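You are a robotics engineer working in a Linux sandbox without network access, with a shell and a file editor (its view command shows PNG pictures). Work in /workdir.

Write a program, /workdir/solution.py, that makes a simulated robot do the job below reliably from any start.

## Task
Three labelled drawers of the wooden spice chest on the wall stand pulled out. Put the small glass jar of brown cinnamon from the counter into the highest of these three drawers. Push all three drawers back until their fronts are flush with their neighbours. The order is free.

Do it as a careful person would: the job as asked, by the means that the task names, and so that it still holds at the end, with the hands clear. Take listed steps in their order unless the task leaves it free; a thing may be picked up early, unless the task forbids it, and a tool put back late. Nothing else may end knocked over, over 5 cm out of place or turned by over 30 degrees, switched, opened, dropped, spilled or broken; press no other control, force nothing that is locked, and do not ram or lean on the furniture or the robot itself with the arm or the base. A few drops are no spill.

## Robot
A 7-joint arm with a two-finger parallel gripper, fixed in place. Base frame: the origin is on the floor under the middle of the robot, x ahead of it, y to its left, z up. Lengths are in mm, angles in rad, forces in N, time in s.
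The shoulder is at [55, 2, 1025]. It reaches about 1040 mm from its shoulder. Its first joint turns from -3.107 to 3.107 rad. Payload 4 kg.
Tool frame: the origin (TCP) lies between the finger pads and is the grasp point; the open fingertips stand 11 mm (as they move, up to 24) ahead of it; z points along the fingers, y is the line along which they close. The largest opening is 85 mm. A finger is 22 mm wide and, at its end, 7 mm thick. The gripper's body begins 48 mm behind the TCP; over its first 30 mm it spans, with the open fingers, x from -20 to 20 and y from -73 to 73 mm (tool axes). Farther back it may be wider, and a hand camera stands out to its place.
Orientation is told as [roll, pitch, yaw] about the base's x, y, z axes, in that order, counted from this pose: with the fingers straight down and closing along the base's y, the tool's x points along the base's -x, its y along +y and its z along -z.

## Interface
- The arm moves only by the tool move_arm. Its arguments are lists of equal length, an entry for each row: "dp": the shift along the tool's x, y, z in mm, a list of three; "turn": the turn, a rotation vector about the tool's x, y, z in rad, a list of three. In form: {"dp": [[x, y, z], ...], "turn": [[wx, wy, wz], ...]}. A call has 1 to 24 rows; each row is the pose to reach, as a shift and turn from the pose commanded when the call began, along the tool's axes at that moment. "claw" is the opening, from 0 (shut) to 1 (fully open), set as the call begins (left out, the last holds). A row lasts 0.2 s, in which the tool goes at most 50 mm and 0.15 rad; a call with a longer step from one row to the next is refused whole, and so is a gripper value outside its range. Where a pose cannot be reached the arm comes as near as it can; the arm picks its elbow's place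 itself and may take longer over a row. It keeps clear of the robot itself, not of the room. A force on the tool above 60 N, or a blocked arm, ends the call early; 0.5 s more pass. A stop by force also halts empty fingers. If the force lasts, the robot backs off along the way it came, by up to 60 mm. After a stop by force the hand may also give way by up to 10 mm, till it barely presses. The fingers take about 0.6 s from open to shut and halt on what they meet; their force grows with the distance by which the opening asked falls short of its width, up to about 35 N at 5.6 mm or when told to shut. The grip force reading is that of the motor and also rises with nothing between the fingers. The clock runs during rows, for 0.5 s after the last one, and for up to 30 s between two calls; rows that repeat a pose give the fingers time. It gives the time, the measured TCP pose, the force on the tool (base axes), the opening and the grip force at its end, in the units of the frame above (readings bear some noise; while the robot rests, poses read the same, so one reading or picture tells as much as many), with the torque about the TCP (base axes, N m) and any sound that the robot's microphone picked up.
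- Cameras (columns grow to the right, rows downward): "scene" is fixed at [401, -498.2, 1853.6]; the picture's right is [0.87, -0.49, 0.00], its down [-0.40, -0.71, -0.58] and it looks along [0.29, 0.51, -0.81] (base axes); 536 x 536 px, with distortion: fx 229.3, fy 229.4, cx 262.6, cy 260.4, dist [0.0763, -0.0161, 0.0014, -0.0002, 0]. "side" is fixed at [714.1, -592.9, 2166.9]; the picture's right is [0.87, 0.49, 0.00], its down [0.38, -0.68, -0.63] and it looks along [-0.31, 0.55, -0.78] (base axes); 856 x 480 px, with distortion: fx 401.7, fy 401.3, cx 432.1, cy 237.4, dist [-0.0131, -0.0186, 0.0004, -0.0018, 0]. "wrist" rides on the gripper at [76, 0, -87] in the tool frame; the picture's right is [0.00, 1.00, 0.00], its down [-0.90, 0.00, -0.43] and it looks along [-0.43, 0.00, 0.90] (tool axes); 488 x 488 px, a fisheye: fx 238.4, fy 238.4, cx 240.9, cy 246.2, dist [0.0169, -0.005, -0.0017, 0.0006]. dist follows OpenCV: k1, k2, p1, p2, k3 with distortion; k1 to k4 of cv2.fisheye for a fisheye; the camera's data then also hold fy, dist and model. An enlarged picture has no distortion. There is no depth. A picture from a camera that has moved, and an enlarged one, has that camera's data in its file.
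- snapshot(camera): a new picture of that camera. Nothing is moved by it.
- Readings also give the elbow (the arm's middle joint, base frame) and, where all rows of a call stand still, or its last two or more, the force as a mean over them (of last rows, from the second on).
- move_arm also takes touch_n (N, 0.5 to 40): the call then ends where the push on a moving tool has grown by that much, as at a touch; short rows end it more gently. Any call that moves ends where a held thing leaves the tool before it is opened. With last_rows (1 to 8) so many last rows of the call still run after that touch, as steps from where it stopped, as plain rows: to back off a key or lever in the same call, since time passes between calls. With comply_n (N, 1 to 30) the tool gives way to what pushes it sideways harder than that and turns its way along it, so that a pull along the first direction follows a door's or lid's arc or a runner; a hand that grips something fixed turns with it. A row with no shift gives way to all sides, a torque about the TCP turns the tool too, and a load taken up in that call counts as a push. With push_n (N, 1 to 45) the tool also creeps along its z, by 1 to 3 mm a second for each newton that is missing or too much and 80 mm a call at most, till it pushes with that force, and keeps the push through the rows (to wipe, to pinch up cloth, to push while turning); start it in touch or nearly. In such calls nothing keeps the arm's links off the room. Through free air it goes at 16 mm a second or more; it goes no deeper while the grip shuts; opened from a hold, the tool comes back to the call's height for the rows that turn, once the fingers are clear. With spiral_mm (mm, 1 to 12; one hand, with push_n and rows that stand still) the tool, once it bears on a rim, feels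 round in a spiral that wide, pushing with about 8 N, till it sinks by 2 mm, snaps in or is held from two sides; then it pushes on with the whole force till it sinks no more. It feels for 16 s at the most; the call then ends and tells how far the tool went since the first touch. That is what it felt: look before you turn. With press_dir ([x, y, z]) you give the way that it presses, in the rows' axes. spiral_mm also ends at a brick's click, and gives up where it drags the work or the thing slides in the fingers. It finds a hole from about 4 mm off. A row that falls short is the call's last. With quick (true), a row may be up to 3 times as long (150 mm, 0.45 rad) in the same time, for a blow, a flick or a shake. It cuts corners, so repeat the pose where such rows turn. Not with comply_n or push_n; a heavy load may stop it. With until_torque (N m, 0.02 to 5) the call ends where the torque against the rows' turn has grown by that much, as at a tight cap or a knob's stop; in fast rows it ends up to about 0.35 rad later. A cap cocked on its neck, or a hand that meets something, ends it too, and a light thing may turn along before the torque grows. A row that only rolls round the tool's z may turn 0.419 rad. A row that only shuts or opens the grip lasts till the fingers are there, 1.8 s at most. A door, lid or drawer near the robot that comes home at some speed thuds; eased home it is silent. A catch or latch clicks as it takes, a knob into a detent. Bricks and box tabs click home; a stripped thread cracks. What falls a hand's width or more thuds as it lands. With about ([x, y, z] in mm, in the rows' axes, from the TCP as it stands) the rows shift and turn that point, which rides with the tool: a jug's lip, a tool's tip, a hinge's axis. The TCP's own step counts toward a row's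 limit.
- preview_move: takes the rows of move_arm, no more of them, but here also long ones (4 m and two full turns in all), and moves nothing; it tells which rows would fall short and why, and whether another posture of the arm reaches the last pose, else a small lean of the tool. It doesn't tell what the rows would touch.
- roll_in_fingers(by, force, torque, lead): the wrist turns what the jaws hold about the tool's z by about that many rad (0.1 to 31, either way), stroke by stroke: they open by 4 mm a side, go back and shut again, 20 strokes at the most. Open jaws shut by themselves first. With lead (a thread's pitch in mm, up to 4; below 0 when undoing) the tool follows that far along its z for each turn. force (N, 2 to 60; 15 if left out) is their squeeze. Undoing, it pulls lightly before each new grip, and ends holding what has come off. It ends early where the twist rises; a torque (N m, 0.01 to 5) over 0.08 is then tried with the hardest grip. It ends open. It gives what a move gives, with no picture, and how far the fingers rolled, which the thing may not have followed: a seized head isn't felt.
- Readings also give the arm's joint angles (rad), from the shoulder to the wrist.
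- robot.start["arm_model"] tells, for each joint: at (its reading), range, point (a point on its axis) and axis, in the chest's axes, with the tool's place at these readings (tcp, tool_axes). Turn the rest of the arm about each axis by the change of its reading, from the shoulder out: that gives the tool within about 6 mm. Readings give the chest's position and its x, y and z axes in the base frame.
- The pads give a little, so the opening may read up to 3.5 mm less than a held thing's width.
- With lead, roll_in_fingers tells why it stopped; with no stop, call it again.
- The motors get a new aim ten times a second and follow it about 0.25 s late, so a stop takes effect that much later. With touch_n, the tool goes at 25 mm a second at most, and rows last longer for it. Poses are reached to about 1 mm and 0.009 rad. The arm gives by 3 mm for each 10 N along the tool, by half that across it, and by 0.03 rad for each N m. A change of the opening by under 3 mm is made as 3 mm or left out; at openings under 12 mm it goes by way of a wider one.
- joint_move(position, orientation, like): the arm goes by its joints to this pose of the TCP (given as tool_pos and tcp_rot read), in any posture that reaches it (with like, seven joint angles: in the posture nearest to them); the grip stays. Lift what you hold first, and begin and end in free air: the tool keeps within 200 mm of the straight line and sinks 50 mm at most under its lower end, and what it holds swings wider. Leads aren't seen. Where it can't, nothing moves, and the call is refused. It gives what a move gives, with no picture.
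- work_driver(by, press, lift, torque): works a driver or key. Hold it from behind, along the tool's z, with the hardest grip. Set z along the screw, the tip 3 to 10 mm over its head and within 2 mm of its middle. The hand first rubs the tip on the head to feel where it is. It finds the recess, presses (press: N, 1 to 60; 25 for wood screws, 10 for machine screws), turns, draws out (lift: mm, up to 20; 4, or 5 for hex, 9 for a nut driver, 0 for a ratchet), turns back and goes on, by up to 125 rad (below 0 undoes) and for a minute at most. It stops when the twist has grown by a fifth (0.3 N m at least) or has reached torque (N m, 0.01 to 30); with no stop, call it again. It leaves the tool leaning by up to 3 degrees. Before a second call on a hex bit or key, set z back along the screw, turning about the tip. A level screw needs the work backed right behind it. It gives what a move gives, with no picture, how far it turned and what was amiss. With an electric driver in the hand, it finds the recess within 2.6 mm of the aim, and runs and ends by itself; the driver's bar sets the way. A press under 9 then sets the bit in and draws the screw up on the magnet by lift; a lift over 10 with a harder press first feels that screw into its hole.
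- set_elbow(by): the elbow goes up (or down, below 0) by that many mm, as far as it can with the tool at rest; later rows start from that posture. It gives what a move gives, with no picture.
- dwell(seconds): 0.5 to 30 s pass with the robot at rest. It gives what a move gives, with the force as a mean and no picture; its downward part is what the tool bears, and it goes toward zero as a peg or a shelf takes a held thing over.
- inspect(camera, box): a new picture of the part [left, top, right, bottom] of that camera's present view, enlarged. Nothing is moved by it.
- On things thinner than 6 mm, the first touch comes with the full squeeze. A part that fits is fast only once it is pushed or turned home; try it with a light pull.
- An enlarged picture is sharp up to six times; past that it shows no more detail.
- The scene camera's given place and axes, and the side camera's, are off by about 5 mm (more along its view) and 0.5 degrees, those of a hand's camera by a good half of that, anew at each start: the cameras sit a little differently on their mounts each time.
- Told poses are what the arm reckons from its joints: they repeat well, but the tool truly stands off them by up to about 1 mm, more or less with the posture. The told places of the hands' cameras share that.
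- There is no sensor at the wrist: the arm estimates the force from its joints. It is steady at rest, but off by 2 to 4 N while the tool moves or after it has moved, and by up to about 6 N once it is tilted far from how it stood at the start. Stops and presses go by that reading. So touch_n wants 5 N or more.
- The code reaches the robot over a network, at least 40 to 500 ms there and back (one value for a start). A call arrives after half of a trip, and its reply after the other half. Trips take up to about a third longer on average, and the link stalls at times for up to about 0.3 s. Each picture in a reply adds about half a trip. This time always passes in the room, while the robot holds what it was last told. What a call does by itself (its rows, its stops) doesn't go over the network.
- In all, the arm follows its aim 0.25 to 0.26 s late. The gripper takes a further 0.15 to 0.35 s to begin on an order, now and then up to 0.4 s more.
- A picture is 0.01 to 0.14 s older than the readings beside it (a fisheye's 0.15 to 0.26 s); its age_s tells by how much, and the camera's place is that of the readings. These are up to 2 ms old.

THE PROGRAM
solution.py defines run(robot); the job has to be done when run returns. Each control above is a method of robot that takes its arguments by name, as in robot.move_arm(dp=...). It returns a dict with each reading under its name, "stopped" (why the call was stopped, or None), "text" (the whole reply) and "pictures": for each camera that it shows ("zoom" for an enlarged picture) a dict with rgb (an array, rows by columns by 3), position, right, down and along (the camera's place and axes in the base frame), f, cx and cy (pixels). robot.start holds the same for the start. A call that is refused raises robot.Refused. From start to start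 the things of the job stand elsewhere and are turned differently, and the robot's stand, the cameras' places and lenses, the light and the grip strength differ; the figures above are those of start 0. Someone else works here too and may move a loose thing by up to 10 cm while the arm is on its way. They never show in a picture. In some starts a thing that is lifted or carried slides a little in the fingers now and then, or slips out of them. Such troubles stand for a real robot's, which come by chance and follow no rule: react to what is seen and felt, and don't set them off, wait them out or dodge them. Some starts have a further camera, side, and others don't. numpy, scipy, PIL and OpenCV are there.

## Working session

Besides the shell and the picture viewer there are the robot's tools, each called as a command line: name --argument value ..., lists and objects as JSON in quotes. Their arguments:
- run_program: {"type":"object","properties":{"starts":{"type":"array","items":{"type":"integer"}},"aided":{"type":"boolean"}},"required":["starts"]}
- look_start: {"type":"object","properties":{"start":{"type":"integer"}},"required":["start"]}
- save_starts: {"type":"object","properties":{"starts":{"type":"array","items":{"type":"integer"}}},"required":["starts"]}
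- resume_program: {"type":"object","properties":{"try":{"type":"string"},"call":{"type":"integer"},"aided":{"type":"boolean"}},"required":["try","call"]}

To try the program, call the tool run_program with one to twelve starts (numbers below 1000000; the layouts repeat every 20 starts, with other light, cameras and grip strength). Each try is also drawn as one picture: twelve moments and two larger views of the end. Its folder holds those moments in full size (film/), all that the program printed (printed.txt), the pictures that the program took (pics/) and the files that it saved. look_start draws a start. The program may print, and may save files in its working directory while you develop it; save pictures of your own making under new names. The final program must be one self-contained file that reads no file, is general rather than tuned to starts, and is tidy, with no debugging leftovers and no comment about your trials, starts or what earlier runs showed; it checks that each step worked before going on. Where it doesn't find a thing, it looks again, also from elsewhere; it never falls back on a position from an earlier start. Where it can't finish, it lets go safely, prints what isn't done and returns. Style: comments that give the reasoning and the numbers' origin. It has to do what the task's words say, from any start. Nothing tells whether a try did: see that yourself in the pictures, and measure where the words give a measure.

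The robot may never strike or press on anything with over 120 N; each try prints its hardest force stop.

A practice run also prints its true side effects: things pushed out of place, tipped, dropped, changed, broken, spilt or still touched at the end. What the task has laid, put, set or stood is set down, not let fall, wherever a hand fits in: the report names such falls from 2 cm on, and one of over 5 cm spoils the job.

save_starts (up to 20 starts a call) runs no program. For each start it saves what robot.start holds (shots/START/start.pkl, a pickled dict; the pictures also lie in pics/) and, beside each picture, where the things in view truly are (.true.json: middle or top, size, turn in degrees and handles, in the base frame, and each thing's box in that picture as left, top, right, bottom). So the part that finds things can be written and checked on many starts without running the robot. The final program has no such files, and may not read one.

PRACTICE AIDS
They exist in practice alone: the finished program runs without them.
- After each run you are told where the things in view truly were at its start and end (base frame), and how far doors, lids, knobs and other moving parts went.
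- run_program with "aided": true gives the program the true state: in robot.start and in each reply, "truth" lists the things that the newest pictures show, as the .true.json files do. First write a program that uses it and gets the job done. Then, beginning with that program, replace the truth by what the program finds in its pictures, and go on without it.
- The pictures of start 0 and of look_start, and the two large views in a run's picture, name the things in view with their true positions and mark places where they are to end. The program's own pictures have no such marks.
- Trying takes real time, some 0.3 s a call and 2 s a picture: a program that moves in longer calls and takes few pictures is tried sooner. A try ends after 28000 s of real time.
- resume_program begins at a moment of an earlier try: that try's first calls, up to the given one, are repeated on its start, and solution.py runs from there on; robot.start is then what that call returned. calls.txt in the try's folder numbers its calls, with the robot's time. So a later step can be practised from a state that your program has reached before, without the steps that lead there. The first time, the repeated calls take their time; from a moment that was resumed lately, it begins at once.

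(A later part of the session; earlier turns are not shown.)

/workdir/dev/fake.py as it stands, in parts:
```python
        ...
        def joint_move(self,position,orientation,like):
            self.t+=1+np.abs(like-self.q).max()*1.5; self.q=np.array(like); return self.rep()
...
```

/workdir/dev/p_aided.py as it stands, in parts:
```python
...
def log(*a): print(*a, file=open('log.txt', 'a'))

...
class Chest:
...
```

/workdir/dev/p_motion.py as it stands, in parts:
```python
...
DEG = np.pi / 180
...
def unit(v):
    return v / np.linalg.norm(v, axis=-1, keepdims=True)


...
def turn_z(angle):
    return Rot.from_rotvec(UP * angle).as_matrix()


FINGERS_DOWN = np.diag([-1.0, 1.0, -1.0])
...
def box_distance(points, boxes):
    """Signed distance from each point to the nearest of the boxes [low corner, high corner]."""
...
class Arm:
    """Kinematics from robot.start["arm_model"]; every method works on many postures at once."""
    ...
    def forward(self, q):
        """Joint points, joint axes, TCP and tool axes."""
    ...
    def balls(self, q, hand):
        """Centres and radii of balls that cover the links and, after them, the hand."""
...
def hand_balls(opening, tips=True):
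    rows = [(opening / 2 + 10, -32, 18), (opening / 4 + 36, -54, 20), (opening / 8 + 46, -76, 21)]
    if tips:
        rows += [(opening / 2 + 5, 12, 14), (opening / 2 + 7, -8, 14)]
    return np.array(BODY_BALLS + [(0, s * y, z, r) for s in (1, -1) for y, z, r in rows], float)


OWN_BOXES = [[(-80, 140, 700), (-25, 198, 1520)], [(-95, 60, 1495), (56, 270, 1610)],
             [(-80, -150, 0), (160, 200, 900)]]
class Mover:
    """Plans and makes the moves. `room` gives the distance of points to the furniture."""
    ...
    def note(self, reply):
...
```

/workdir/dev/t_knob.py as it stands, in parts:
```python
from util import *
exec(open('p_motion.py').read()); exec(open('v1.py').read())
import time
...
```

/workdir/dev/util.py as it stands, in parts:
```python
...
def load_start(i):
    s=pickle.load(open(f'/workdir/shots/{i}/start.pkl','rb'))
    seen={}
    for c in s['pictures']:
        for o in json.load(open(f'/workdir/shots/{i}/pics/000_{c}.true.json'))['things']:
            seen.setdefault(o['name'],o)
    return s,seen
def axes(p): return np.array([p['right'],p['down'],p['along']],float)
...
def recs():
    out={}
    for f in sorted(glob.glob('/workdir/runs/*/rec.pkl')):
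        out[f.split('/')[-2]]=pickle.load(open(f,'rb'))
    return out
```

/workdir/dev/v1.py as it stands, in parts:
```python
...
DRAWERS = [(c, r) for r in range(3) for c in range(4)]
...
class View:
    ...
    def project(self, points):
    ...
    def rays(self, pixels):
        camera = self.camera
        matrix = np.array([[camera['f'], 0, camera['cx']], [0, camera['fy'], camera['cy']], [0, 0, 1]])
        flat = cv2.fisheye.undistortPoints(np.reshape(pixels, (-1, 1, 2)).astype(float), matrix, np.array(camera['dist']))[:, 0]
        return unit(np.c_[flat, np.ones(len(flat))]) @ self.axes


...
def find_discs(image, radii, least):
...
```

View /workdir/dev/c.png

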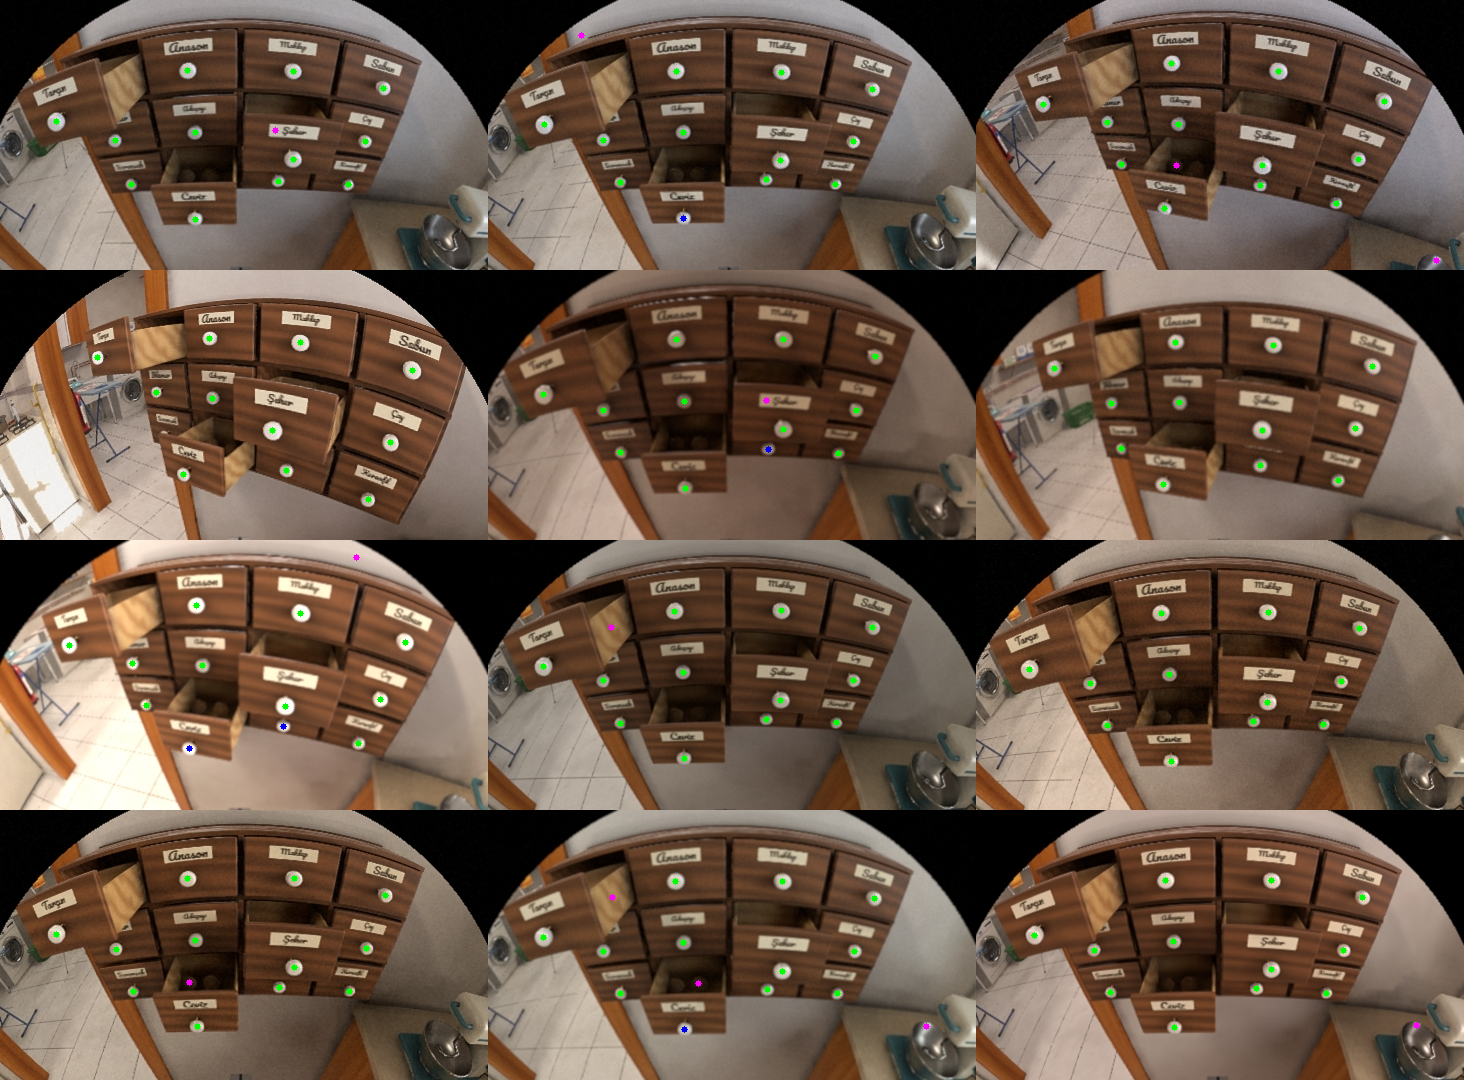

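```bash
cd /workdir/dev; cat > t_ba.py <<'E'
from util import *
exec(open('p_motion.py').read()); exec(open('v1.py').read())
import os
np.set_printoptions(precision=2,suppress=True,linewidth=200)
RR=recs()
if not os.path.exists('obs.pkl'):
  OBS={}
  for k,r in RR.items():
    A=turn_z(r['heading']); o=r['origin']; out={(0,0):120,(2,1):80,(1,2):100}; obs=[]
    for n,e in enumerate(r['rec']):
        t=e['tag']
        if t.startswith('pushed'): out.pop(eval(t[6:]),None)
        if not (t in('chest','end') or 'push' in t): continue
        v=View(e['pic'])
        f=find_discs(1.6*v.log[:300,:,2]-v.log[:300,:,0],4.5*1.22**np.arange(9),0.3)
        K=np.array([o+A@[-out.get(d,0),-150*d[0],-108*d[1]] for d in DRAWERS]); P=v.project(K)
        for sc,c,rad,mf in f:
            err=np.linalg.norm(c-P,axis=1); j=err.argmin()
            if err[j]<12 and mf<0.1 and 11<rad*np.linalg.norm(K[j]-v.position)/238.4<15:
                obs.append((n,t,DRAWERS[j],out.get(DRAWERS[j],0),v.position,v.axes,v.axes@v.rays(c)[0]))
    OBS[k]=obs
  pickle.dump(OBS,open('obs.pkl','wb'))
OBS=pickle.load(open('obs.pkl','rb'))
def resid(obs,pose,mount,outs=None,geo=(150,108)):
    A=turn_z(pose[3]); 
    K=np.array([[-(ob[3] if outs is None or ob[3]==0 else outs[[120,80,100].index(ob[3])]),-geo[0]*ob[2][0],-geo[1]*ob[2][1]] for ob in obs])@A.T+pose[:3]
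    c=np.einsum('nij,nj->ni',np.array([ob[5] for ob in obs]),K-np.array([ob[4] for ob in obs]))-mount[:3]
    return (unit(c)-Rot.from_rotvec(mount[3:]*DEG).apply([ob[6] for ob in obs]))*238
for k,obs in OBS.items():
    r=RR[k]; T=np.r_[r['origin'],r['heading']]; A=turn_z(T[3])
    f=least_squares(lambda m:resid(obs,T,m).ravel(),np.zeros(6),loss='soft_l1',f_scale=0.5)
    line=f'{k} mount {f.x.round(1)} rms {np.sqrt((f.fun**2).sum()/len(obs)):.2f}'
    for name,sel,zs in (('1',[o for o in obs if o[0]<1],1),('5',[o for o in obs if o[0]<5],1),('5free',[o for o in obs if o[0]<5],20),('all',obs,20)):
        g=least_squares(lambda v:np.r_[resid(sel,v[:4],v[4:10],v[10:]).ravel()/0.5,v[4:7]/3,v[7:10]/0.3,(v[2]-1296)/zs],np.r_[T,np.zeros(6),120,80,100],loss='soft_l1',x_scale='jac')
        e=(g.x[:3]-T[:3])@A
        line+=f' | {name} {np.r_[e,(g.x[3]-T[3])/DEG,e[0]-g.x[10]+120].round(1)}'
    print(line)
E
python t_ba.py
```

```text
006_start0 mount [-0.   1.4 -3.   0.2  0.1 -0. ] rms 0.50 | 1 [ 2.5  0.  -0.2  0.   3. ] | 5 [ 1.8 -0.3 -0.5  0.   2.2] | 5free [ 1.5 -0.2 -1.6  0.   1.7] | all [ 1.5 -0.2 -1.6  0.   1.7]
007_start0 mount [-0.2  0.8 -3.2  0.   0.1  0. ] rms 0.59 | 1 [ 2.5  0.8 -0.2  0.1  2.9] | 5 [ 1.  -1.   0.6 -0.2  1.5] | 5free [ 1.2 -1.1  1.2 -0.2  1.8] | all [ 0.6 -0.8  0.4 -0.2  0.9]
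007_start1 mount [-0.8 -3.6  5.6 -0.5  0.1  0.3] rms 1.33 | 1 [-6.8 -0.3  0.3  0.1 -6.3] | 5 [-2.6 -0.4 -0.2  0.1 -2.3] | 5free [-3.  -0.3 -1.1  0.1 -2.7] | all [-1.4 -0.8  0.2 -0.   6.3]
007_start11 mount [-0.   2.1  1.4  0.2  0.   0. ] rms 0.58 | 1 [-0.9  1.2  0.1  0.  -0.6] | 5 [-0.3 -0.3  0.2 -0.2 -0.8] | 5free [-0.2 -0.3  2.6 -0.2 -0.8] | all [-1.2 -0.2  1.2 -0.1 -1.7]
008_start13 mount [ 0.2 -0.   0.3 -0.3  0.1  0.1] rms 0.48 | 1 [ 0.2  0.6  0.1 -0.   0.9] | 5 [ 0.6  0.  -0.2  0.   1.6] | 5free [ 0.5  0.1 -0.5  0.   1.4] | all [ 0.2  0.2 -0.7  0.1  0.4]
008_start17 mount [-2.1 -0.3 -5.3 -0.2  0.3  0.1] rms 0.40 | 1 [ 2.4  1.1 -0.2  0.2  2.9] | 5 [-0.1 -2.7 -0.3 -0.1  0.8] | 5free [-0.4 -3.  -1.6 -0.1  0.4] | all [-0.3 -2.1 -1.  -0.1 -0.2]
008_start2 mount [ 0.6  0.1  1.  -0.2  0.1 -0. ] rms 0.78 | 1 [-0.8  1.6  0.2  0.  -0.3] | 5 [-2.3 -0.1  0.1  0.  -1.8] | 5free [-2.2  0.2  1.1  0.  -1.8] | all [-2.4 -0.7 -2.3  0.  -2.4]
008_start24 mount [ 2.4  0.5 -3.7 -0.3  0.  -0.2] rms 0.44 | 1 [ 3.5  1.6 -0.2 -0.2  3.4] | 5 [-0.8  2.2  0.  -0.  -0.7] | 5free [-0.8  2.2  0.1 -0.  -0.7] | all [ 0.   2.5 -1.   0.  -0.2]
008_start26 mount [ 2.7 -1.  -1.9  0.2 -0.   0.2] rms 0.36 | 1 [-1.   3.5 -0.2  0.2 -0.4] | 5 [ 0.4  2.7 -0.8  0.1  0.6] | 5free [ 0.2  2.8 -1.3  0.1  0.3] | all [ 0.2  2.8 -0.9  0.   0.6]
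008_start29 mount [ 0.5  5.6 -1.9  0.  -0.2  0.2] rms 0.44 | 1 [5.2 0.2 0.1 0.  5.8] | 5 [ 0.3  0.5 -0.   0.1  0.7] | 5free [ 0.3  0.5 -0.   0.1  0.6] | all [ 0.1  0.7 -0.2  0.   0.1]
008_start3 mount [-1.9 -2.  -1.8 -0.2  0.2 -0.1] rms 1.19 | 1 [-0.2 -1.7 -0.2 -0.1 -0.1] | 5 [-2.2 -2.  -0.2 -0.  -1.8] | 5free [-2.4 -2.  -1.1  0.  -2. ] | all [-2.1 -1.9 -0.3 -0.   6. ]
008_start5 mount [-0.6  1.3 -2.9 -0.  -0.3 -0. ] rms 0.53 | 1 [ 4.2 -1.8 -0.2 -0.2  4.4] | 5 [-0.6 -0.5 -0.2 -0.1  0.5] | 5free [-0.8 -0.5 -1.1 -0.1  0.3] | all [-0.4  1.1 -1.2 -0.1  0.3]
008_start7 mount [  2.1  -0.  -10.7   0.   -0.    0.3] rms 0.56 | 1 [ 6.1  6.1 -0.4  0.1  6.4] | 5 [-2.2  2.3 -0.3  0.  -2.2] | 5free [-2.6  1.9 -1.7  0.1 -2.6] | all [-2.6  1.9 -1.7  0.1 -2.6]
008_start8 mount [ 0.7  2.3  0.2 -0.3  0.4 -0.1] rms 0.66 | 1 [1.  2.1 0.2 0.  1.8] | 5 [-0.4  0.7  0.1  0.1  0.1] | 5free [-0.3  0.5  0.6  0.1  0.2] | all [ 0.7  1.2 -0.4 -0.   0.9]
```

```bash
cd /workdir/dev; python - <<'E'
from util import *
for k,r in recs().items():
    l=[]
    for e in r['rec']:
        d=[o for o in e['truth'] or [] if o['name']=='cinnamon drawer']
        if d and e['tag'] in('carried','down','back2','prepush(0, 0)','pushed(0, 0)'): l.append((e['tag'],d[0]['now']))
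    print(k,l)
E
grep -E "^(place|push \(0|refused|down)" ../runs/008_start{3,2,13,5,17}/log.txt | cut -c1-150; sed -n '/^place/,/^push (0/p' ../runs/008_start3/log.txt | cut -c1-170
```

```text
006_start0 []
007_start0 [('carried', 120.0), ('down', 120.0), ('back2', 120.0), ('prepush(0, 0)', 120.0), ('pushed(0, 0)', -0.0)]
007_start1 [('carried', 120.0), ('down', 120.0), ('back2', 120.0), ('prepush(0, 0)', 112.3), ('pushed(0, 0)', -0.0)]
007_start11 [('carried', 120.0), ('down', 119.9), ('back2', 119.9), ('prepush(0, 0)', 119.9), ('pushed(0, 0)', -0.0)]
008_start13 [('carried', 120.0), ('down', 120.5), ('back2', 120.5), ('prepush(0, 0)', 120.5), ('pushed(0, 0)', -0.0)]
008_start17 [('carried', 120.0), ('down', 120.0), ('back2', 120.0), ('prepush(0, 0)', 120.0), ('pushed(0, 0)', -0.0)]
008_start2 [('carried', 120.0), ('down', 121.0), ('back2', 121.0), ('prepush(0, 0)', 121.0), ('pushed(0, 0)', -0.0)]
008_start24 [('carried', 120.0), ('down', 120.0), ('back2', 120.0), ('prepush(0, 0)', 120.0), ('pushed(0, 0)', -0.0)]
008_start26 [('carried', 120.0), ('down', 120.0), ('back2', 120.0), ('prepush(0, 0)', 120.0), ('pushed(0, 0)', -0.0)]
008_start29 [('carried', 120.0), ('down', 120.0), ('back2', 120.0), ('prepush(0, 0)', 120.0), ('pushed(0, 0)', -0.0)]
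008_start3 [('carried', 120.0), ('down', 120.0), ('back2', 120.0), ('prepush(0, 0)', 110.4), ('pushed(0, 0)', -0.0)]
008_start5 [('carried', 120.0), ('down', 120.0), ('back2', 120.0), ('prepush(0, 0)', 120.0), ('pushed(0, 0)', -0.0)]
008_start7 []
008_start8 [('carried', 120.0), ('down', 120.0), ('back2', 120.0), ('prepush(0, 0)', 120.0), ('pushed(0, 0)', -0.0)]
../runs/008_start3/log.txt:place [ 0.77  0.28 -0.57]
../runs/008_start3/log.txt:down [-0.3  0.4 -0.1]
../runs/008_start3/log.txt:refused it found no way there; nothing moved [ 1.01 -0.83  0.3   1.63  1.13  1.35 -0.98]
../runs/008_start3/log.txt:refused it found no way there; nothing moved [ 1.42 -0.91 -0.14  1.92  1.08  1.54 -1.24]
../runs/008_start3/log.txt:push (0, 0) [ 0.91  0.24 -0.34]
../runs/008_start2/log.txt:place [ 0.9   0.11 -0.42]
../runs/008_start2/log.txt:down [-1.  -0.1  0. ]
../runs/008_start2/log.txt:push (0, 0) [ 0.99 -0.   -0.14]
../runs/008_start2/log.txt:refused it found no way there; nothing moved [-2.81 -1.01  0.27  1.24  2.2   1.26 -1.48]
../runs/008_start13/log.txt:place [ 0.91  0.   -0.42]
../runs/008_start13/log.txt:down [-1.3 -0.7 -0.3]
../runs/008_start13/log.txt:push (0, 0) [ 0.94  0.   -0.34]
../runs/008_start5/log.txt:place [ 0.77  0.28 -0.57]
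../runs/008_start5/log.txt:down [-0.3 -0.2  1. ]
../runs/008_start5/log.txt:refused it found no way there; nothing moved [ 0.98 -0.99  0.06  1.81  0.97  1.48 -1.01]
../runs/008_start5/log.txt:push (0, 0) [ 0.91  0.24 -0.34]
../runs/008_start17/log.txt:refused it found no way there; nothing moved [-2.63  0.29 -0.92  1.88 -1.42 -0.16  1.65]
../runs/008_start17/log.txt:refused it found no way there; nothing moved [-2.92 -0.21 -0.47  2.21 -1.    0.36  0.95]
../runs/008_start17/log.txt:refused it found no way there; nothing moved [-2.38  0.75 -1.29  1.32 -1.81 -0.97  2.23]
../runs/008_start17/log.txt:refused it found no way there; nothing moved [-2.06  0.36 -0.8   1.6  -0.68  0.42  1.14]
../runs/008_start17/log.txt:place [ 0.82  0.   -0.57]
../runs/008_start17/log.txt:down [-0.8  0.3 -0.4]
../runs/008_start17/log.txt:push (0, 0) [ 0.94  0.   -0.34]
place [ 0.77  0.28 -0.57]
state 81.3 [ 429.7  120.  1449.1] [ 1.38 -0.36  0.44  1.17  0.6   1.41 -0.36] [-0.4  0.9 -1.9] 48.8 None {}
state 83.2 [ 458.7  121.2 1439.7] [ 1.4  -0.35  0.54  1.2   0.56  1.32 -0.33] [ 0.   0.9 -0.7] 48.8 None {}
state 89.0 [ 478.8  124.9 1350.4] [ 1.28 -0.18  0.53  1.31  0.58  1.35 -0.63] [-0.7 -0.8  0.1] 48.8 None {}
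state 91.5 [ 480.7  125.4 1328.9] [ 1.25 -0.19  0.51  1.38  0.6   1.3  -0.69] [-0.9  0.2  1.6] 48.8 stopped in row 8: the force on the tool changed by as much as was aske
down [-0.3  0.4 -0.1]
state 93.5 [ 480.7  125.4 1329. ] [ 1.25 -0.19  0.51  1.38  0.6   1.3  -0.69] [-0.2  0.4  1.6] 67.5 None {'mean force': [-0.28, 0.33, 1.53]}
state 95.5 [ 449.2  125.3 1370.7] [ 1.25 -0.2   0.42  1.25  0.62  1.47 -0.68] [-0.5  1.7 -1.4] 67.5 None {}
state 97.2 [ 377.9  125.  1392.5] [ 1.29 -0.26  0.2   1.22  0.73  1.68 -0.81] [ 0.8 -0.1 -0.8] 68.0 None {}
jar {'name': 'cinnamon jar', 'centre': [481.0, 125.0, 1305.0], 'size': [50.0, 48.0, 84.0], 'yaw': 29.0, 'tilt': 0, 'foot_top_z': [1263.0, 1347.0]}
state 99.5 [ 378.1  125.3 1392.2] [ 1.29 -0.26  0.21  1.22  0.73  1.68 -0.8 ] [ 0.6 -0.2 -0.7] 0.0 None {'mean force': [0.66, -0.25, -0.65]}
ranked 113 (np.float64(-5.4391093010397285), np.float64(35.687278747558594), np.float64(0.43608250279449745))
route 42.72 2.53 0.0 1.2665495937213562
refused it found no way there; nothing moved [ 1.01 -0.83  0.3   1.63  1.13  1.35 -0.98]
route 48.42 2.43 0.0 1.3424367239164356
state 103.9 [ 366.4 -104.9 1421.9] [ 0.24 -0.56  0.53  1.48 -0.25  1.15 -0.1 ] [0.2 1.6 1. ] 0.0 None {}
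state 106.8 [ 310.7    1.1 1309.8] [ 0.79 -0.73  0.2   1.7   0.38  1.33 -0.63] [ 0.4 -1.  -0.1] 0.0 None {}
refused it found no way there; nothing moved [ 1.42 -0.91 -0.14  1.92  1.08  1.54 -1.24]
route 8.18 1.35 0.0 0.8462840589765378
state 109.4 [ 303.7  -66.  1411.7] [ 0.51 -0.92  0.33  1.75  0.14  0.93 -0.39] [1.3 0.7 0.4] 0.0 None {}
state 111.8 [ 319.6   46.2 1337.1] [ 0.51 -0.88 -0.08  2.09  0.61  0.73 -0.82] [ 0.2 -1.2  1.1] 0.0 None {}
state 113.2 [ 315.2  125.4 1293.4] [ 0.58 -0.77 -0.2   2.09  0.56  0.76 -0.74] [0.2 0.5 0.5] 0.0 None {}
push (0, 0) [ 0.91  0.24 -0.34]
```

```bash
cd /workdir/dev; cat > t_path.py <<'E'
from util import *
import re
exec(open('p_motion.py').read()); exec(open('p_aided.py').read())
def states(run):
    out=[]
    for l in open(f'../runs/{run}/log.txt'):
        a=re.findall(r'\[([^\]]*)\]',l)
        if l.startswith('state'): out.append(('s',float(l.split()[1]),np.array(a[1].split(),float)))
        if l.startswith('refused'): out.append(('r',0,np.array(a[0].split(),float)))
    return out
s,seen=load_start(3); arm=Arm(s); r=pickle.load(open('../runs/008_start3/rec.pkl','rb'))
room=Chest(r['origin'],r['heading'],{(0,0):120}).room()
S=[x for x in states('008_start3') if x[0]=='s' and 99<x[1]<114]
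for a,b in zip(S,S[1:]):
    q=a[2]+(b[2]-a[2])*np.linspace(0,1,30)[:,None]; c,rad=arm.balls(q,hand_balls(0)); g=room(c)-rad
    i=np.unravel_index(g.argmin(),g.shape); print(a[1],b[1],np.abs(b[2]-a[2]).max(),'gap',g.min(),i,(c[i]-r['origin']))
for n in (2,3,5,17,24,8,13,26,29):
    s,_=load_start(n); arm=Arm(s); S=states(f'008_start{n}'); last=None; acc=[]
    for k,t,q in S:
        if k=='r':
            qq=last+(q-last)*np.linspace(0,1,20)[:,None]; c,rad=arm.balls(qq,hand_balls(0)); g=box_distance(c,OWN_BOXES)-rad
            i=np.unravel_index(g.argmin(),g.shape); P,_,tcp,_=arm.forward(qq)
            print(n,'refused gap',g.min().round(),i,c[i].round(),'end',g[-1].min().round(),'elbow',P[-1,3].round(),'sink',(min(tcp[0,2],tcp[-1,2])-tcp[:,2].min()).round())
        else:
            last=q; c,rad=arm.balls(q,hand_balls(0)); g=(box_distance(c,OWN_BOXES)-rad)[0]; acc.append((g.min().round(),int(g.argmin()),c[0,g.argmin()].round()))
    print('   accepted',sorted(acc,key=lambda a:a[0])[:2])
E
python t_path.py; grep -n "" ../runs/008_start3/calls.txt | sed -n 62,75p | cut -c1-200
```

```text
99.5 103.9 1.05 gap -13.44876480102539 (np.int64(10), np.int64(38)) [-100.11  -68.17   60.55]
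103.9 106.8 0.63 gap 57.02296447753906 (np.int64(23), np.int64(38)) [-171.06 -124.07   20.07]
106.8 109.4 0.4 gap 54.594579794911624 (np.int64(29), np.int64(0)) [-541.39 -186.91 -181.41]
109.4 111.8 0.47 gap 32.21201705932617 (np.int64(29), np.int64(38)) [-171.2   -71.07   34.54]
111.8 113.2 0.12000000000000001 gap 30.578536987304688 (np.int64(8), np.int64(33)) [-169.58  -58.27   22.99]
2 refused gap 23.0 (np.int64(1), np.int64(13)) [ 131.  298. 1483.] end 144.0 elbow [ 394.  121. 1250.] sink 0.0
   accepted [(np.float64(1.0), 10, array([  79.,  297., 1447.])), (np.float64(12.0), 6, array([  76.,   13., 1445.]))]
3 refused gap 3.0 (np.int64(0), np.int64(10)) [ 106.   25. 1534.] end 132.0 elbow [-100. -265. 1310.] sink 0.0
3 refused gap 46.0 (np.int64(9), np.int64(13)) [  49.  -43. 1486.] end 73.0 elbow [  15. -330. 1282.] sink 5.0
   accepted [(np.float64(1.0), 10, array([ 104.,   26., 1534.])), (np.float64(3.0), 10, array([ 106.,   25., 1534.]))]
5 refused gap 115.0 (np.int64(19), np.int64(13)) [   7. -111. 1470.] end 115.0 elbow [-131. -295. 1256.] sink 0.0
   accepted [(np.float64(2.0), 10, array([ 106.,   28., 1536.])), (np.float64(2.0), 10, array([ 106.,   28., 1536.]))]
17 refused gap 68.0 (np.int64(19), np.int64(6)) [ -45.  -50. 1429.] end 68.0 elbow [ -45.  -50. 1429.] sink 0.0
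17 refused gap 11.0 (np.int64(11), np.int64(6)) [  72.   12. 1445.] end 54.0 elbow [ 147.   26. 1435.] sink 0.0
17 refused gap 61.0 (np.int64(0), np.int64(6)) [ -15.  -46. 1436.] end 144.0 elbow [-151. -188. 1337.] sink 0.0
17 refused gap 61.0 (np.int64(0), np.int64(6)) [ -15.  -46. 1436.] end 130.0 elbow [ -14. -124. 1420.] sink 0.0
   accepted [(np.float64(5.0), 6, array([  76.,   25., 1444.])), (np.float64(34.0), 7, array([ 109.,   -9., 1467.]))]
24 refused gap 31.0 (np.int64(0), np.int64(9)) [ 143.   39. 1514.] end 60.0 elbow [  88. -182. 1403.] sink 0.0
   accepted [(np.float64(2.0), 7, array([ 100.,   37., 1461.])), (np.float64(12.0), 6, array([  64.,    8., 1446.]))]
   accepted [(np.float64(-18.0), 12, array([  93.,   45., 1583.])), (np.float64(-18.0), 12, array([  93.,   45., 1583.]))]
   accepted [(np.float64(19.0), 7, array([  81.,   -3., 1458.])), (np.float64(22.0), 6, array([  71.,   -4., 1445.]))]
   accepted [(np.float64(32.0), 13, array([ 146.,  169., 1521.])), (np.float64(41.0), 6, array([ 134.,   33., 1438.]))]
   accepted [(np.float64(9.0), 7, array([ 101.,  154., 1446.])), (np.float64(10.0), 7, array([ 101.,  158., 1444.]))]
62:62 122.1 s move_arm
63:63 123.8 s move_arm
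64:64 124.1 s snapshot
65:65 127.3 s joint_move
66:66 130.1 s joint_move
67:67 130.4 s snapshot
```

```bash
cd /workdir/dev; cat >> t_path.py <<'E'
print()
for n in (2,3,5,17,24):
    s,_=load_start(n); arm=Arm(s); S=states(f'008_start{n}'); r=pickle.load(open(f'../runs/008_start{n}/rec.pkl','rb'))
    room=Chest(r['origin'],r['heading'],{(0,0):120}).room(); A=turn_z(r['heading'])
    for k,t,q in S:
        if k=='r':
            qq=last+(q-last)*np.linspace(0,1,40)[:,None]; c,rad=arm.balls(qq,hand_balls(0)); g=room(c)-rad
            i=np.unravel_index(g.argmin(),g.shape); P,_,tcp,T=arm.forward(qq)
            print(n,'gap',g.min().round(),[int(v) for v in i],'from',last,((tcp[0]-r['origin'])@A).round(),'to',q,((tcp[-1]-r['origin'])@A).round(),'z',T[-1,:,2]@A,'elbow',((P[-1,3]-r['origin'])@A).round())
        else: last=q
print(arm.range)
E
python t_path.py | sed -n '/^$/,$p'
```

```text
2 gap 44.0 [39, 0] from [-2.86 -0.69  1.03  1.5   1.98  1.16 -1.7 ] [-106.    6.  169.] to [-2.81 -1.01  0.27  1.24  2.2   1.26 -1.48] [ -98. -189.  329.] z [0.87 0.44 0.25] elbow [-338. -419.  -46.]
3 gap 14.0 [0, 33] from [ 1.29 -0.26  0.21  1.22  0.73  1.68 -0.8 ] [-124.   -1.   96.] to [ 1.01 -0.83  0.3   1.63  1.13  1.35 -0.98] [-133. -330.  117.] z [ 0.9  -0.25 -0.34] elbow [-602. -390.   14.]
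3 gap 55.0 [39, 0] from [ 0.79 -0.73  0.2   1.7   0.38  1.33 -0.63] [-191. -124.   14.] to [ 1.42 -0.91 -0.14  1.92  1.08  1.54 -1.24] [-205. -120.   62.] z [ 0.93  0.21 -0.28] elbow [-487. -455.  -14.]
5 gap 46.0 [39, 0] from [ 1.07 -0.75  0.49  1.48  0.91  1.65 -0.96] [-155. -348.   28.] to [ 0.98 -0.99  0.06  1.81  0.97  1.48 -1.01] [-212. -268.   53.] z [ 0.91 -0.1  -0.39] elbow [-633. -420.  -40.]
17 gap 45.0 [0, 33] from [-2.31  0.7  -1.3   1.64 -1.79 -0.78  2.14] [-631. -675. -229.] to [-2.63  0.29 -0.92  1.88 -1.42 -0.16  1.65] [-811. -623. -153.] z [-0.19 -0.86 -0.47] elbow [-747.  -75.  133.]
17 gap 90.0 [39, 33] from [-2.52  0.22 -0.75  1.93 -1.43 -0.17  1.56] [-831. -599. -165.] to [-2.92 -0.21 -0.47  2.21 -1.    0.36  0.95] [-914. -379. -185.] z [-0.44 -0.67 -0.6 ] elbow [-555.    1.  139.]
17 gap 74.0 [39, 0] from [-2.52  0.22 -0.75  1.93 -1.43 -0.17  1.56] [-831. -599. -165.] to [-2.38  0.75 -1.29  1.32 -1.81 -0.97  2.23] [-801. -720. -164.] z [-0.23 -0.7  -0.67] elbow [-853. -213.   41.]
17 gap 103.0 [39, 0] from [-2.52  0.22 -0.75  1.93 -1.43 -0.17  1.56] [-831. -599. -165.] to [-2.06  0.36 -0.8   1.6  -0.68  0.42  1.14] [-423. -632. -108.] z [ 0.59 -0.65 -0.48] elbow [-716. -149.  124.]
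24 gap 15.0 [0, 33] from [ 1.98 -0.18  0.8   1.11  0.84  1.69 -0.85] [-126.    1.   98.] to [ 1.69 -0.46  0.45  1.5   1.29  0.93 -1.21] [-79.  22. 233.] z [ 0.92  0.39 -0.06] elbow [-464. -357.  107.]
[[-3.05  3.05]
 [-2.2   2.2 ]
 [-3.05  3.05]
 [ 0.03  2.53]
 [-3.05  3.05]
 [-2.04  2.04]
 [-3.05  3.05]]
```

```bash
cd /workdir; grep -n -i -E "refus" runs/008_start17/calls.txt runs/008_start3/calls.txt runs/008_start5/calls.txt | head; sed -n 34,46p runs/008_start17/calls.txt | cut -c1-160; grep -n -E "^(state|refused|route)" runs/008_start17/log.txt | sed -n 34,52p | cut -c1-140
```

```text
34 61.2 s snapshot
35 63.0 s move_arm
36 63.1 s snapshot
37 64.7 s move_arm
38 64.8 s snapshot
39 66.8 s move_arm
40 66.9 s snapshot
41 71.8 s joint_move
42 75.2 s joint_move
43 77.2 s joint_move
44 79.4 s joint_move
45 81.7 s joint_move
46 84.1 s joint_move
53:state 66.8 [  67.9 -648.5 1063.9] [-2.31  0.7  -1.3   1.64 -1.79 -0.78  2.14] [-2.   1.8 -3.5] 49.8 None {}
56:route 24.72 6.54 0.0 3.243727549809686
57:refused it found no way there; nothing moved [-2.63  0.29 -0.92  1.88 -1.42 -0.16  1.65]
58:route 24.16 6.65 0.0 3.29865495383982
59:state 71.8 [-123.3 -577.4 1135.6] [-2.52  0.22 -0.75  1.93 -1.43 -0.17  1.56] [-2.1  0.  -2.6] 49.8 None {}
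60:refused it found no way there; nothing moved [-2.92 -0.21 -0.47  2.21 -1.    0.36  0.95]
61:route 16.81 9.78 2.4 2.804564359301738
62:route 6.29 4.81 0.0 3.0171266712816838
63:refused it found no way there; nothing moved [-2.38  0.75 -1.29  1.32 -1.81 -0.97  2.23]
64:route 34.32 5.71 0.0 3.6501506661244694
65:refused it found no way there; nothing moved [-2.06  0.36 -0.8   1.6  -0.68  0.42  1.14]
66:route 27.01 5.42 0.0 3.7655733817743817
67:state 75.2 [  31.5 -623.5 1145.5] [-2.1   0.22 -0.4   1.82 -1.14  0.23  1.26] [-4.1  2.  -2.5] 49.8 None {}
68:state 77.2 [ 158.1 -586.4 1115.6] [-1.72  0.23 -0.1   1.72 -0.82  0.6   0.93] [-2.9  2.4 -2.6] 49.8 None {}
69:state 79.4 [ 473.4 -425.4 1329.3] [-1.36  0.16 -0.4   1.22 -0.46  0.96  0.6 ] [ 0.3  3.4 -3. ] 49.8 None {}
70:state 81.7 [ 546.4 -142.1 1519.3] [-0.96  0.07 -0.65  0.72 -0.11  1.3   0.28] [ 1.9  5.1 -2.6] 49.8 None {}
71:state 84.1 [ 629.3   25.1 1448.5] [-0.38  0.2  -0.7   0.78  0.35  1.26 -0.18] [ 1.7  4.7 -2.2] 49.8 None {}
73:state 84.9 [ 630.1   24.7 1449.4] [-0.37  0.2  -0.7   0.76  0.35  1.27 -0.18] [ 1.1  5.3 -2.8] 49.8 None {}
74:state 86.4 [ 656.7   25.2 1440.3] [-0.32  0.26 -0.69  0.73  0.39  1.25 -0.18] [ 1.3  5.2 -1.1] 49.8 None {}
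```

```bash
cd /workdir; cat dev/p_motion.py > solution.py; cat >> solution.py <<'E'

def log(*a): pass
def run(robot):
    np.set_printoptions(precision=2, suppress=True, linewidth=200)
    m = Mover(robot); q0 = m.q.copy(); print('q0', q0)
    def go(q, like=True, tag=''):
        _, _, pos, R = m.arm.forward(q)
        kw = dict(like=q.tolist()) if like else {}
        try:
            r = robot.joint_move(position=pos[0].tolist(), orientation=Rot.from_matrix(R[0] @ FINGERS_DOWN).as_euler('xyz').tolist(), **kw)
            m.note(r); print(tag, 'ok', q, '->', m.q, r['time']); return True
        except robot.Refused as e:
            print(tag, 'REFUSED', q, e)
            p = robot.preview_move(dp=[(m.axes.T @ (pos[0] - m.pos)).tolist()], turn=[Rot.from_matrix(m.axes.T @ R[0]).as_rotvec().tolist()])
            print('   preview', p['text'][:300]); return False
    goal = np.array([-2.63, 0.29, -0.92, 1.88, -1.42, -0.16, 1.65])
    go(goal, tag='full')
    for t in (0.25, 0.5, 0.75, 1): go(q0 + (goal - q0) * t, tag=str(t))
    a = np.array([-2.52, 0.22, -0.75, 1.93, -1.43, -0.17, 1.56]); go(a, tag='a')
    for g in ([-2.38, 0.75, -1.29, 1.32, -1.81, -0.97, 2.23], [-2.06, 0.36, -0.8, 1.6, -0.68, 0.42, 1.14]):
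        g = np.array(g); go(g, tag='full')
        for t in (0.33, 0.66, 1): go(a + (g - a) * t, tag=str(t))
        go(a, tag='a')
E
```

```text
(no output)
```

resume_program --try "008_start17" --call 39

```text
start 17: the program ran to its end; ended at 81 s after 24 calls; force stops 0; side effects: spice is still touched; picture: runs/009_start17/film.png
truly, at the start (base frame, mm): cinnamon jar middle [68.0, -648.0, 909.0], turned 112.0 degrees; cinnamon drawer middle [661.0, 25.0, 1290.0], slid to 120.0 (shut 0.0, open 125.0); sugar drawer middle [701.0, -275.0, 1182.0], slid to 80.0 (shut 0.0, open 125.0); walnut drawer middle [681.0, -125.0, 1074.0], slid to 100.0 (shut 0.0, open 125.0); walnut middle [687.0, -84.0, 1062.0], turned -103.0 degrees; linden drawer middle [781.0, 25.0, 1182.0], slid to 0.0 (shut 0.0, open 125.0); garlic drawer middle [781.0, 25.0, 1074.0], slid to 0.0 (shut 0.0, open 125.0); walnut middle [686.0, -140.0, 1062.0], turned -88.0 degrees; walnut middle [737.0, -88.0, 1062.0], turned -99.0 degrees; walnut middle [738.0, -139.0, 1062.0], turned -107.0 degrees; sage drawer middle [781.0, -125.0, 1182.0], slid to 0.0 (shut 0.0, open 125.0); aniseed drawer middle [781.0, -125.0, 1290.0], slid to 0.0 (shut 0.0, open 125.0); sugar cube middle [736.0, -224.0, 1161.0], turned -73.0 degrees; sugar cube middle [733.0, -252.0, 1161.0], turned -70.0 degrees
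truly, at the end (base frame, mm): cinnamon jar middle [-99.0, -695.0, 1107.0], turned 93.0 degrees; cinnamon drawer middle [661.0, 25.0, 1290.0], slid to 120.0 (shut 0.0, open 125.0); sugar drawer middle [781.0, -275.0, 1182.0], slid to -0.0 (shut 0.0, open 125.0); walnut drawer middle [781.0, -125.0, 1074.0], slid to -0.0 (shut 0.0, open 125.0); chestnut middle [40.0, -720.0, 877.0], turned 90.0 degrees; noodle roller crank middle [-271.0, -940.0, 923.0], turned to -0.0 degrees (shut 0.0, open 360.0); white dough cloth middle [-423.0, -698.0, 868.0], its own corners [[-316.0, -795.0, 868.0], [-324.0, -597.0, 868.0], [-523.0, -605.0, 868.0], [-515.0, -802.0, 868.0]], 100% lying open
truly, parts that move: cinnamon drawer slides from 0 (shut) to 125 (open) mm: 120 at the start, 120 to 120 on the way, 120 at the end; sugar drawer slides from 0 (shut) to 125 (open) mm: 80 at the start, -0 to 80 on the way, -0 at the end; walnut drawer slides from 0 (shut) to 125 (open) mm: 100 at the start, -0 to 100 on the way, -0 at the end; linden drawer slides from 0 (shut) to 125 (open) mm: 0 at the start, 0 to 0 on the way, 0 at the end; garlic drawer slides from 0 (shut) to 125 (open) mm: 0 at the start, 0 to 0 on the way, 0 at the end; sage drawer slides from 0 (shut) to 125 (open) mm: 0 at the start, 0 to 0 on the way, 0 at the end; aniseed drawer slides from 0 (shut) to 125 (open) mm: 0 at the start, 0 to 0 on the way, 0 at the end; bay leaf drawer slides from 0 (shut) to 125 (open) mm: 0 at the start, 0 to 0 on the way, 0 at the end
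q0 [-2.31  0.7  -1.3   1.64 -1.79 -0.78  2.14]
full REFUSED [-2.63  0.29 -0.92  1.88 -1.42 -0.16  1.65] it found no way there; nothing moved
   preview every row is in reach
0.25 ok [-2.39  0.6  -1.2   1.7  -1.7  -0.62  2.02] -> [-2.4   0.6  -1.21  1.7  -1.71 -0.63  2.04] 68.5
0.5 ok [-2.47  0.5  -1.11  1.76 -1.61 -0.47  1.9 ] -> [-2.48  0.5  -1.12  1.76 -1.61 -0.48  1.9 ] 69.8
0.75 ok [-2.55  0.39 -1.01  1.82 -1.51 -0.31  1.77] -> [-2.55  0.39 -1.02  1.82 -1.52 -0.32  1.77] 71.2
1 ok [-2.63  0.29 -0.92  1.88 -1.42 -0.16  1.65] -> [-2.62  0.29 -0.91  1.87 -1.49 -0.16  1.71] 72.7
a ok [-2.52  0.22 -0.75  1.93 -1.43 -0.17  1.56] -> [-2.51  0.22 -0.74  1.93 -1.45 -0.17  1.57] 74.0
full REFUSED [-2.38  0.75 -1.29  1.32 -1.81 -0.97  2.23] it found no way there; nothing moved
   preview every row is in reach
0.33 ok [-2.47  0.39 -0.93  1.73 -1.56 -0.43  1.78] -> [-2.49  0.4  -0.94  1.73 -1.54 -0.44  1.77] 76.0
0.66 ok [-2.43  0.57 -1.11  1.53 -1.68 -0.7   2.  ] -> [-2.41  0.55 -1.06  1.54 -1.7  -0.66  2.  ] 77.5
1 ok [-2.38  0.75 -1.29  1.32 -1.81 -0.97  2.23] -> [-2.37  0.74 -1.26  1.32 -1.83 -0.95  2.23] 79.2
a REFUSED [-2.52  0.22 -0.75  1.93 -1.43 -0.17  1.56] it found no way there; nothing moved
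   preview every row is in reach
full REFUSED [-2.06  0.36 -0.8   1.6  -0.68  0.42  1.14] it found no way there; nothing moved
   preview every row is in reach
0.33 REFUSED [-2.37  0.27 -0.77  1.82 -1.18  0.02  1.42] it found no way there; nothing moved
   preview every row is in reach
0.66 REFUSED [-2.22  0.31 -0.78  1.71 -0.94  0.22  1.28] it found no way there; nothing moved
   preview every row is in reach
1 REFUSED [-2.06  0.36 -0.8   1.6  -0.68  0.42  1.14] it found no way there; nothing moved
   preview every row is in reach
a REFUSED [-2.52  0.22 -0.75  1.93 -1.43 -0.17  1.56] it found no way there; nothing moved
   preview every row is in reach
```

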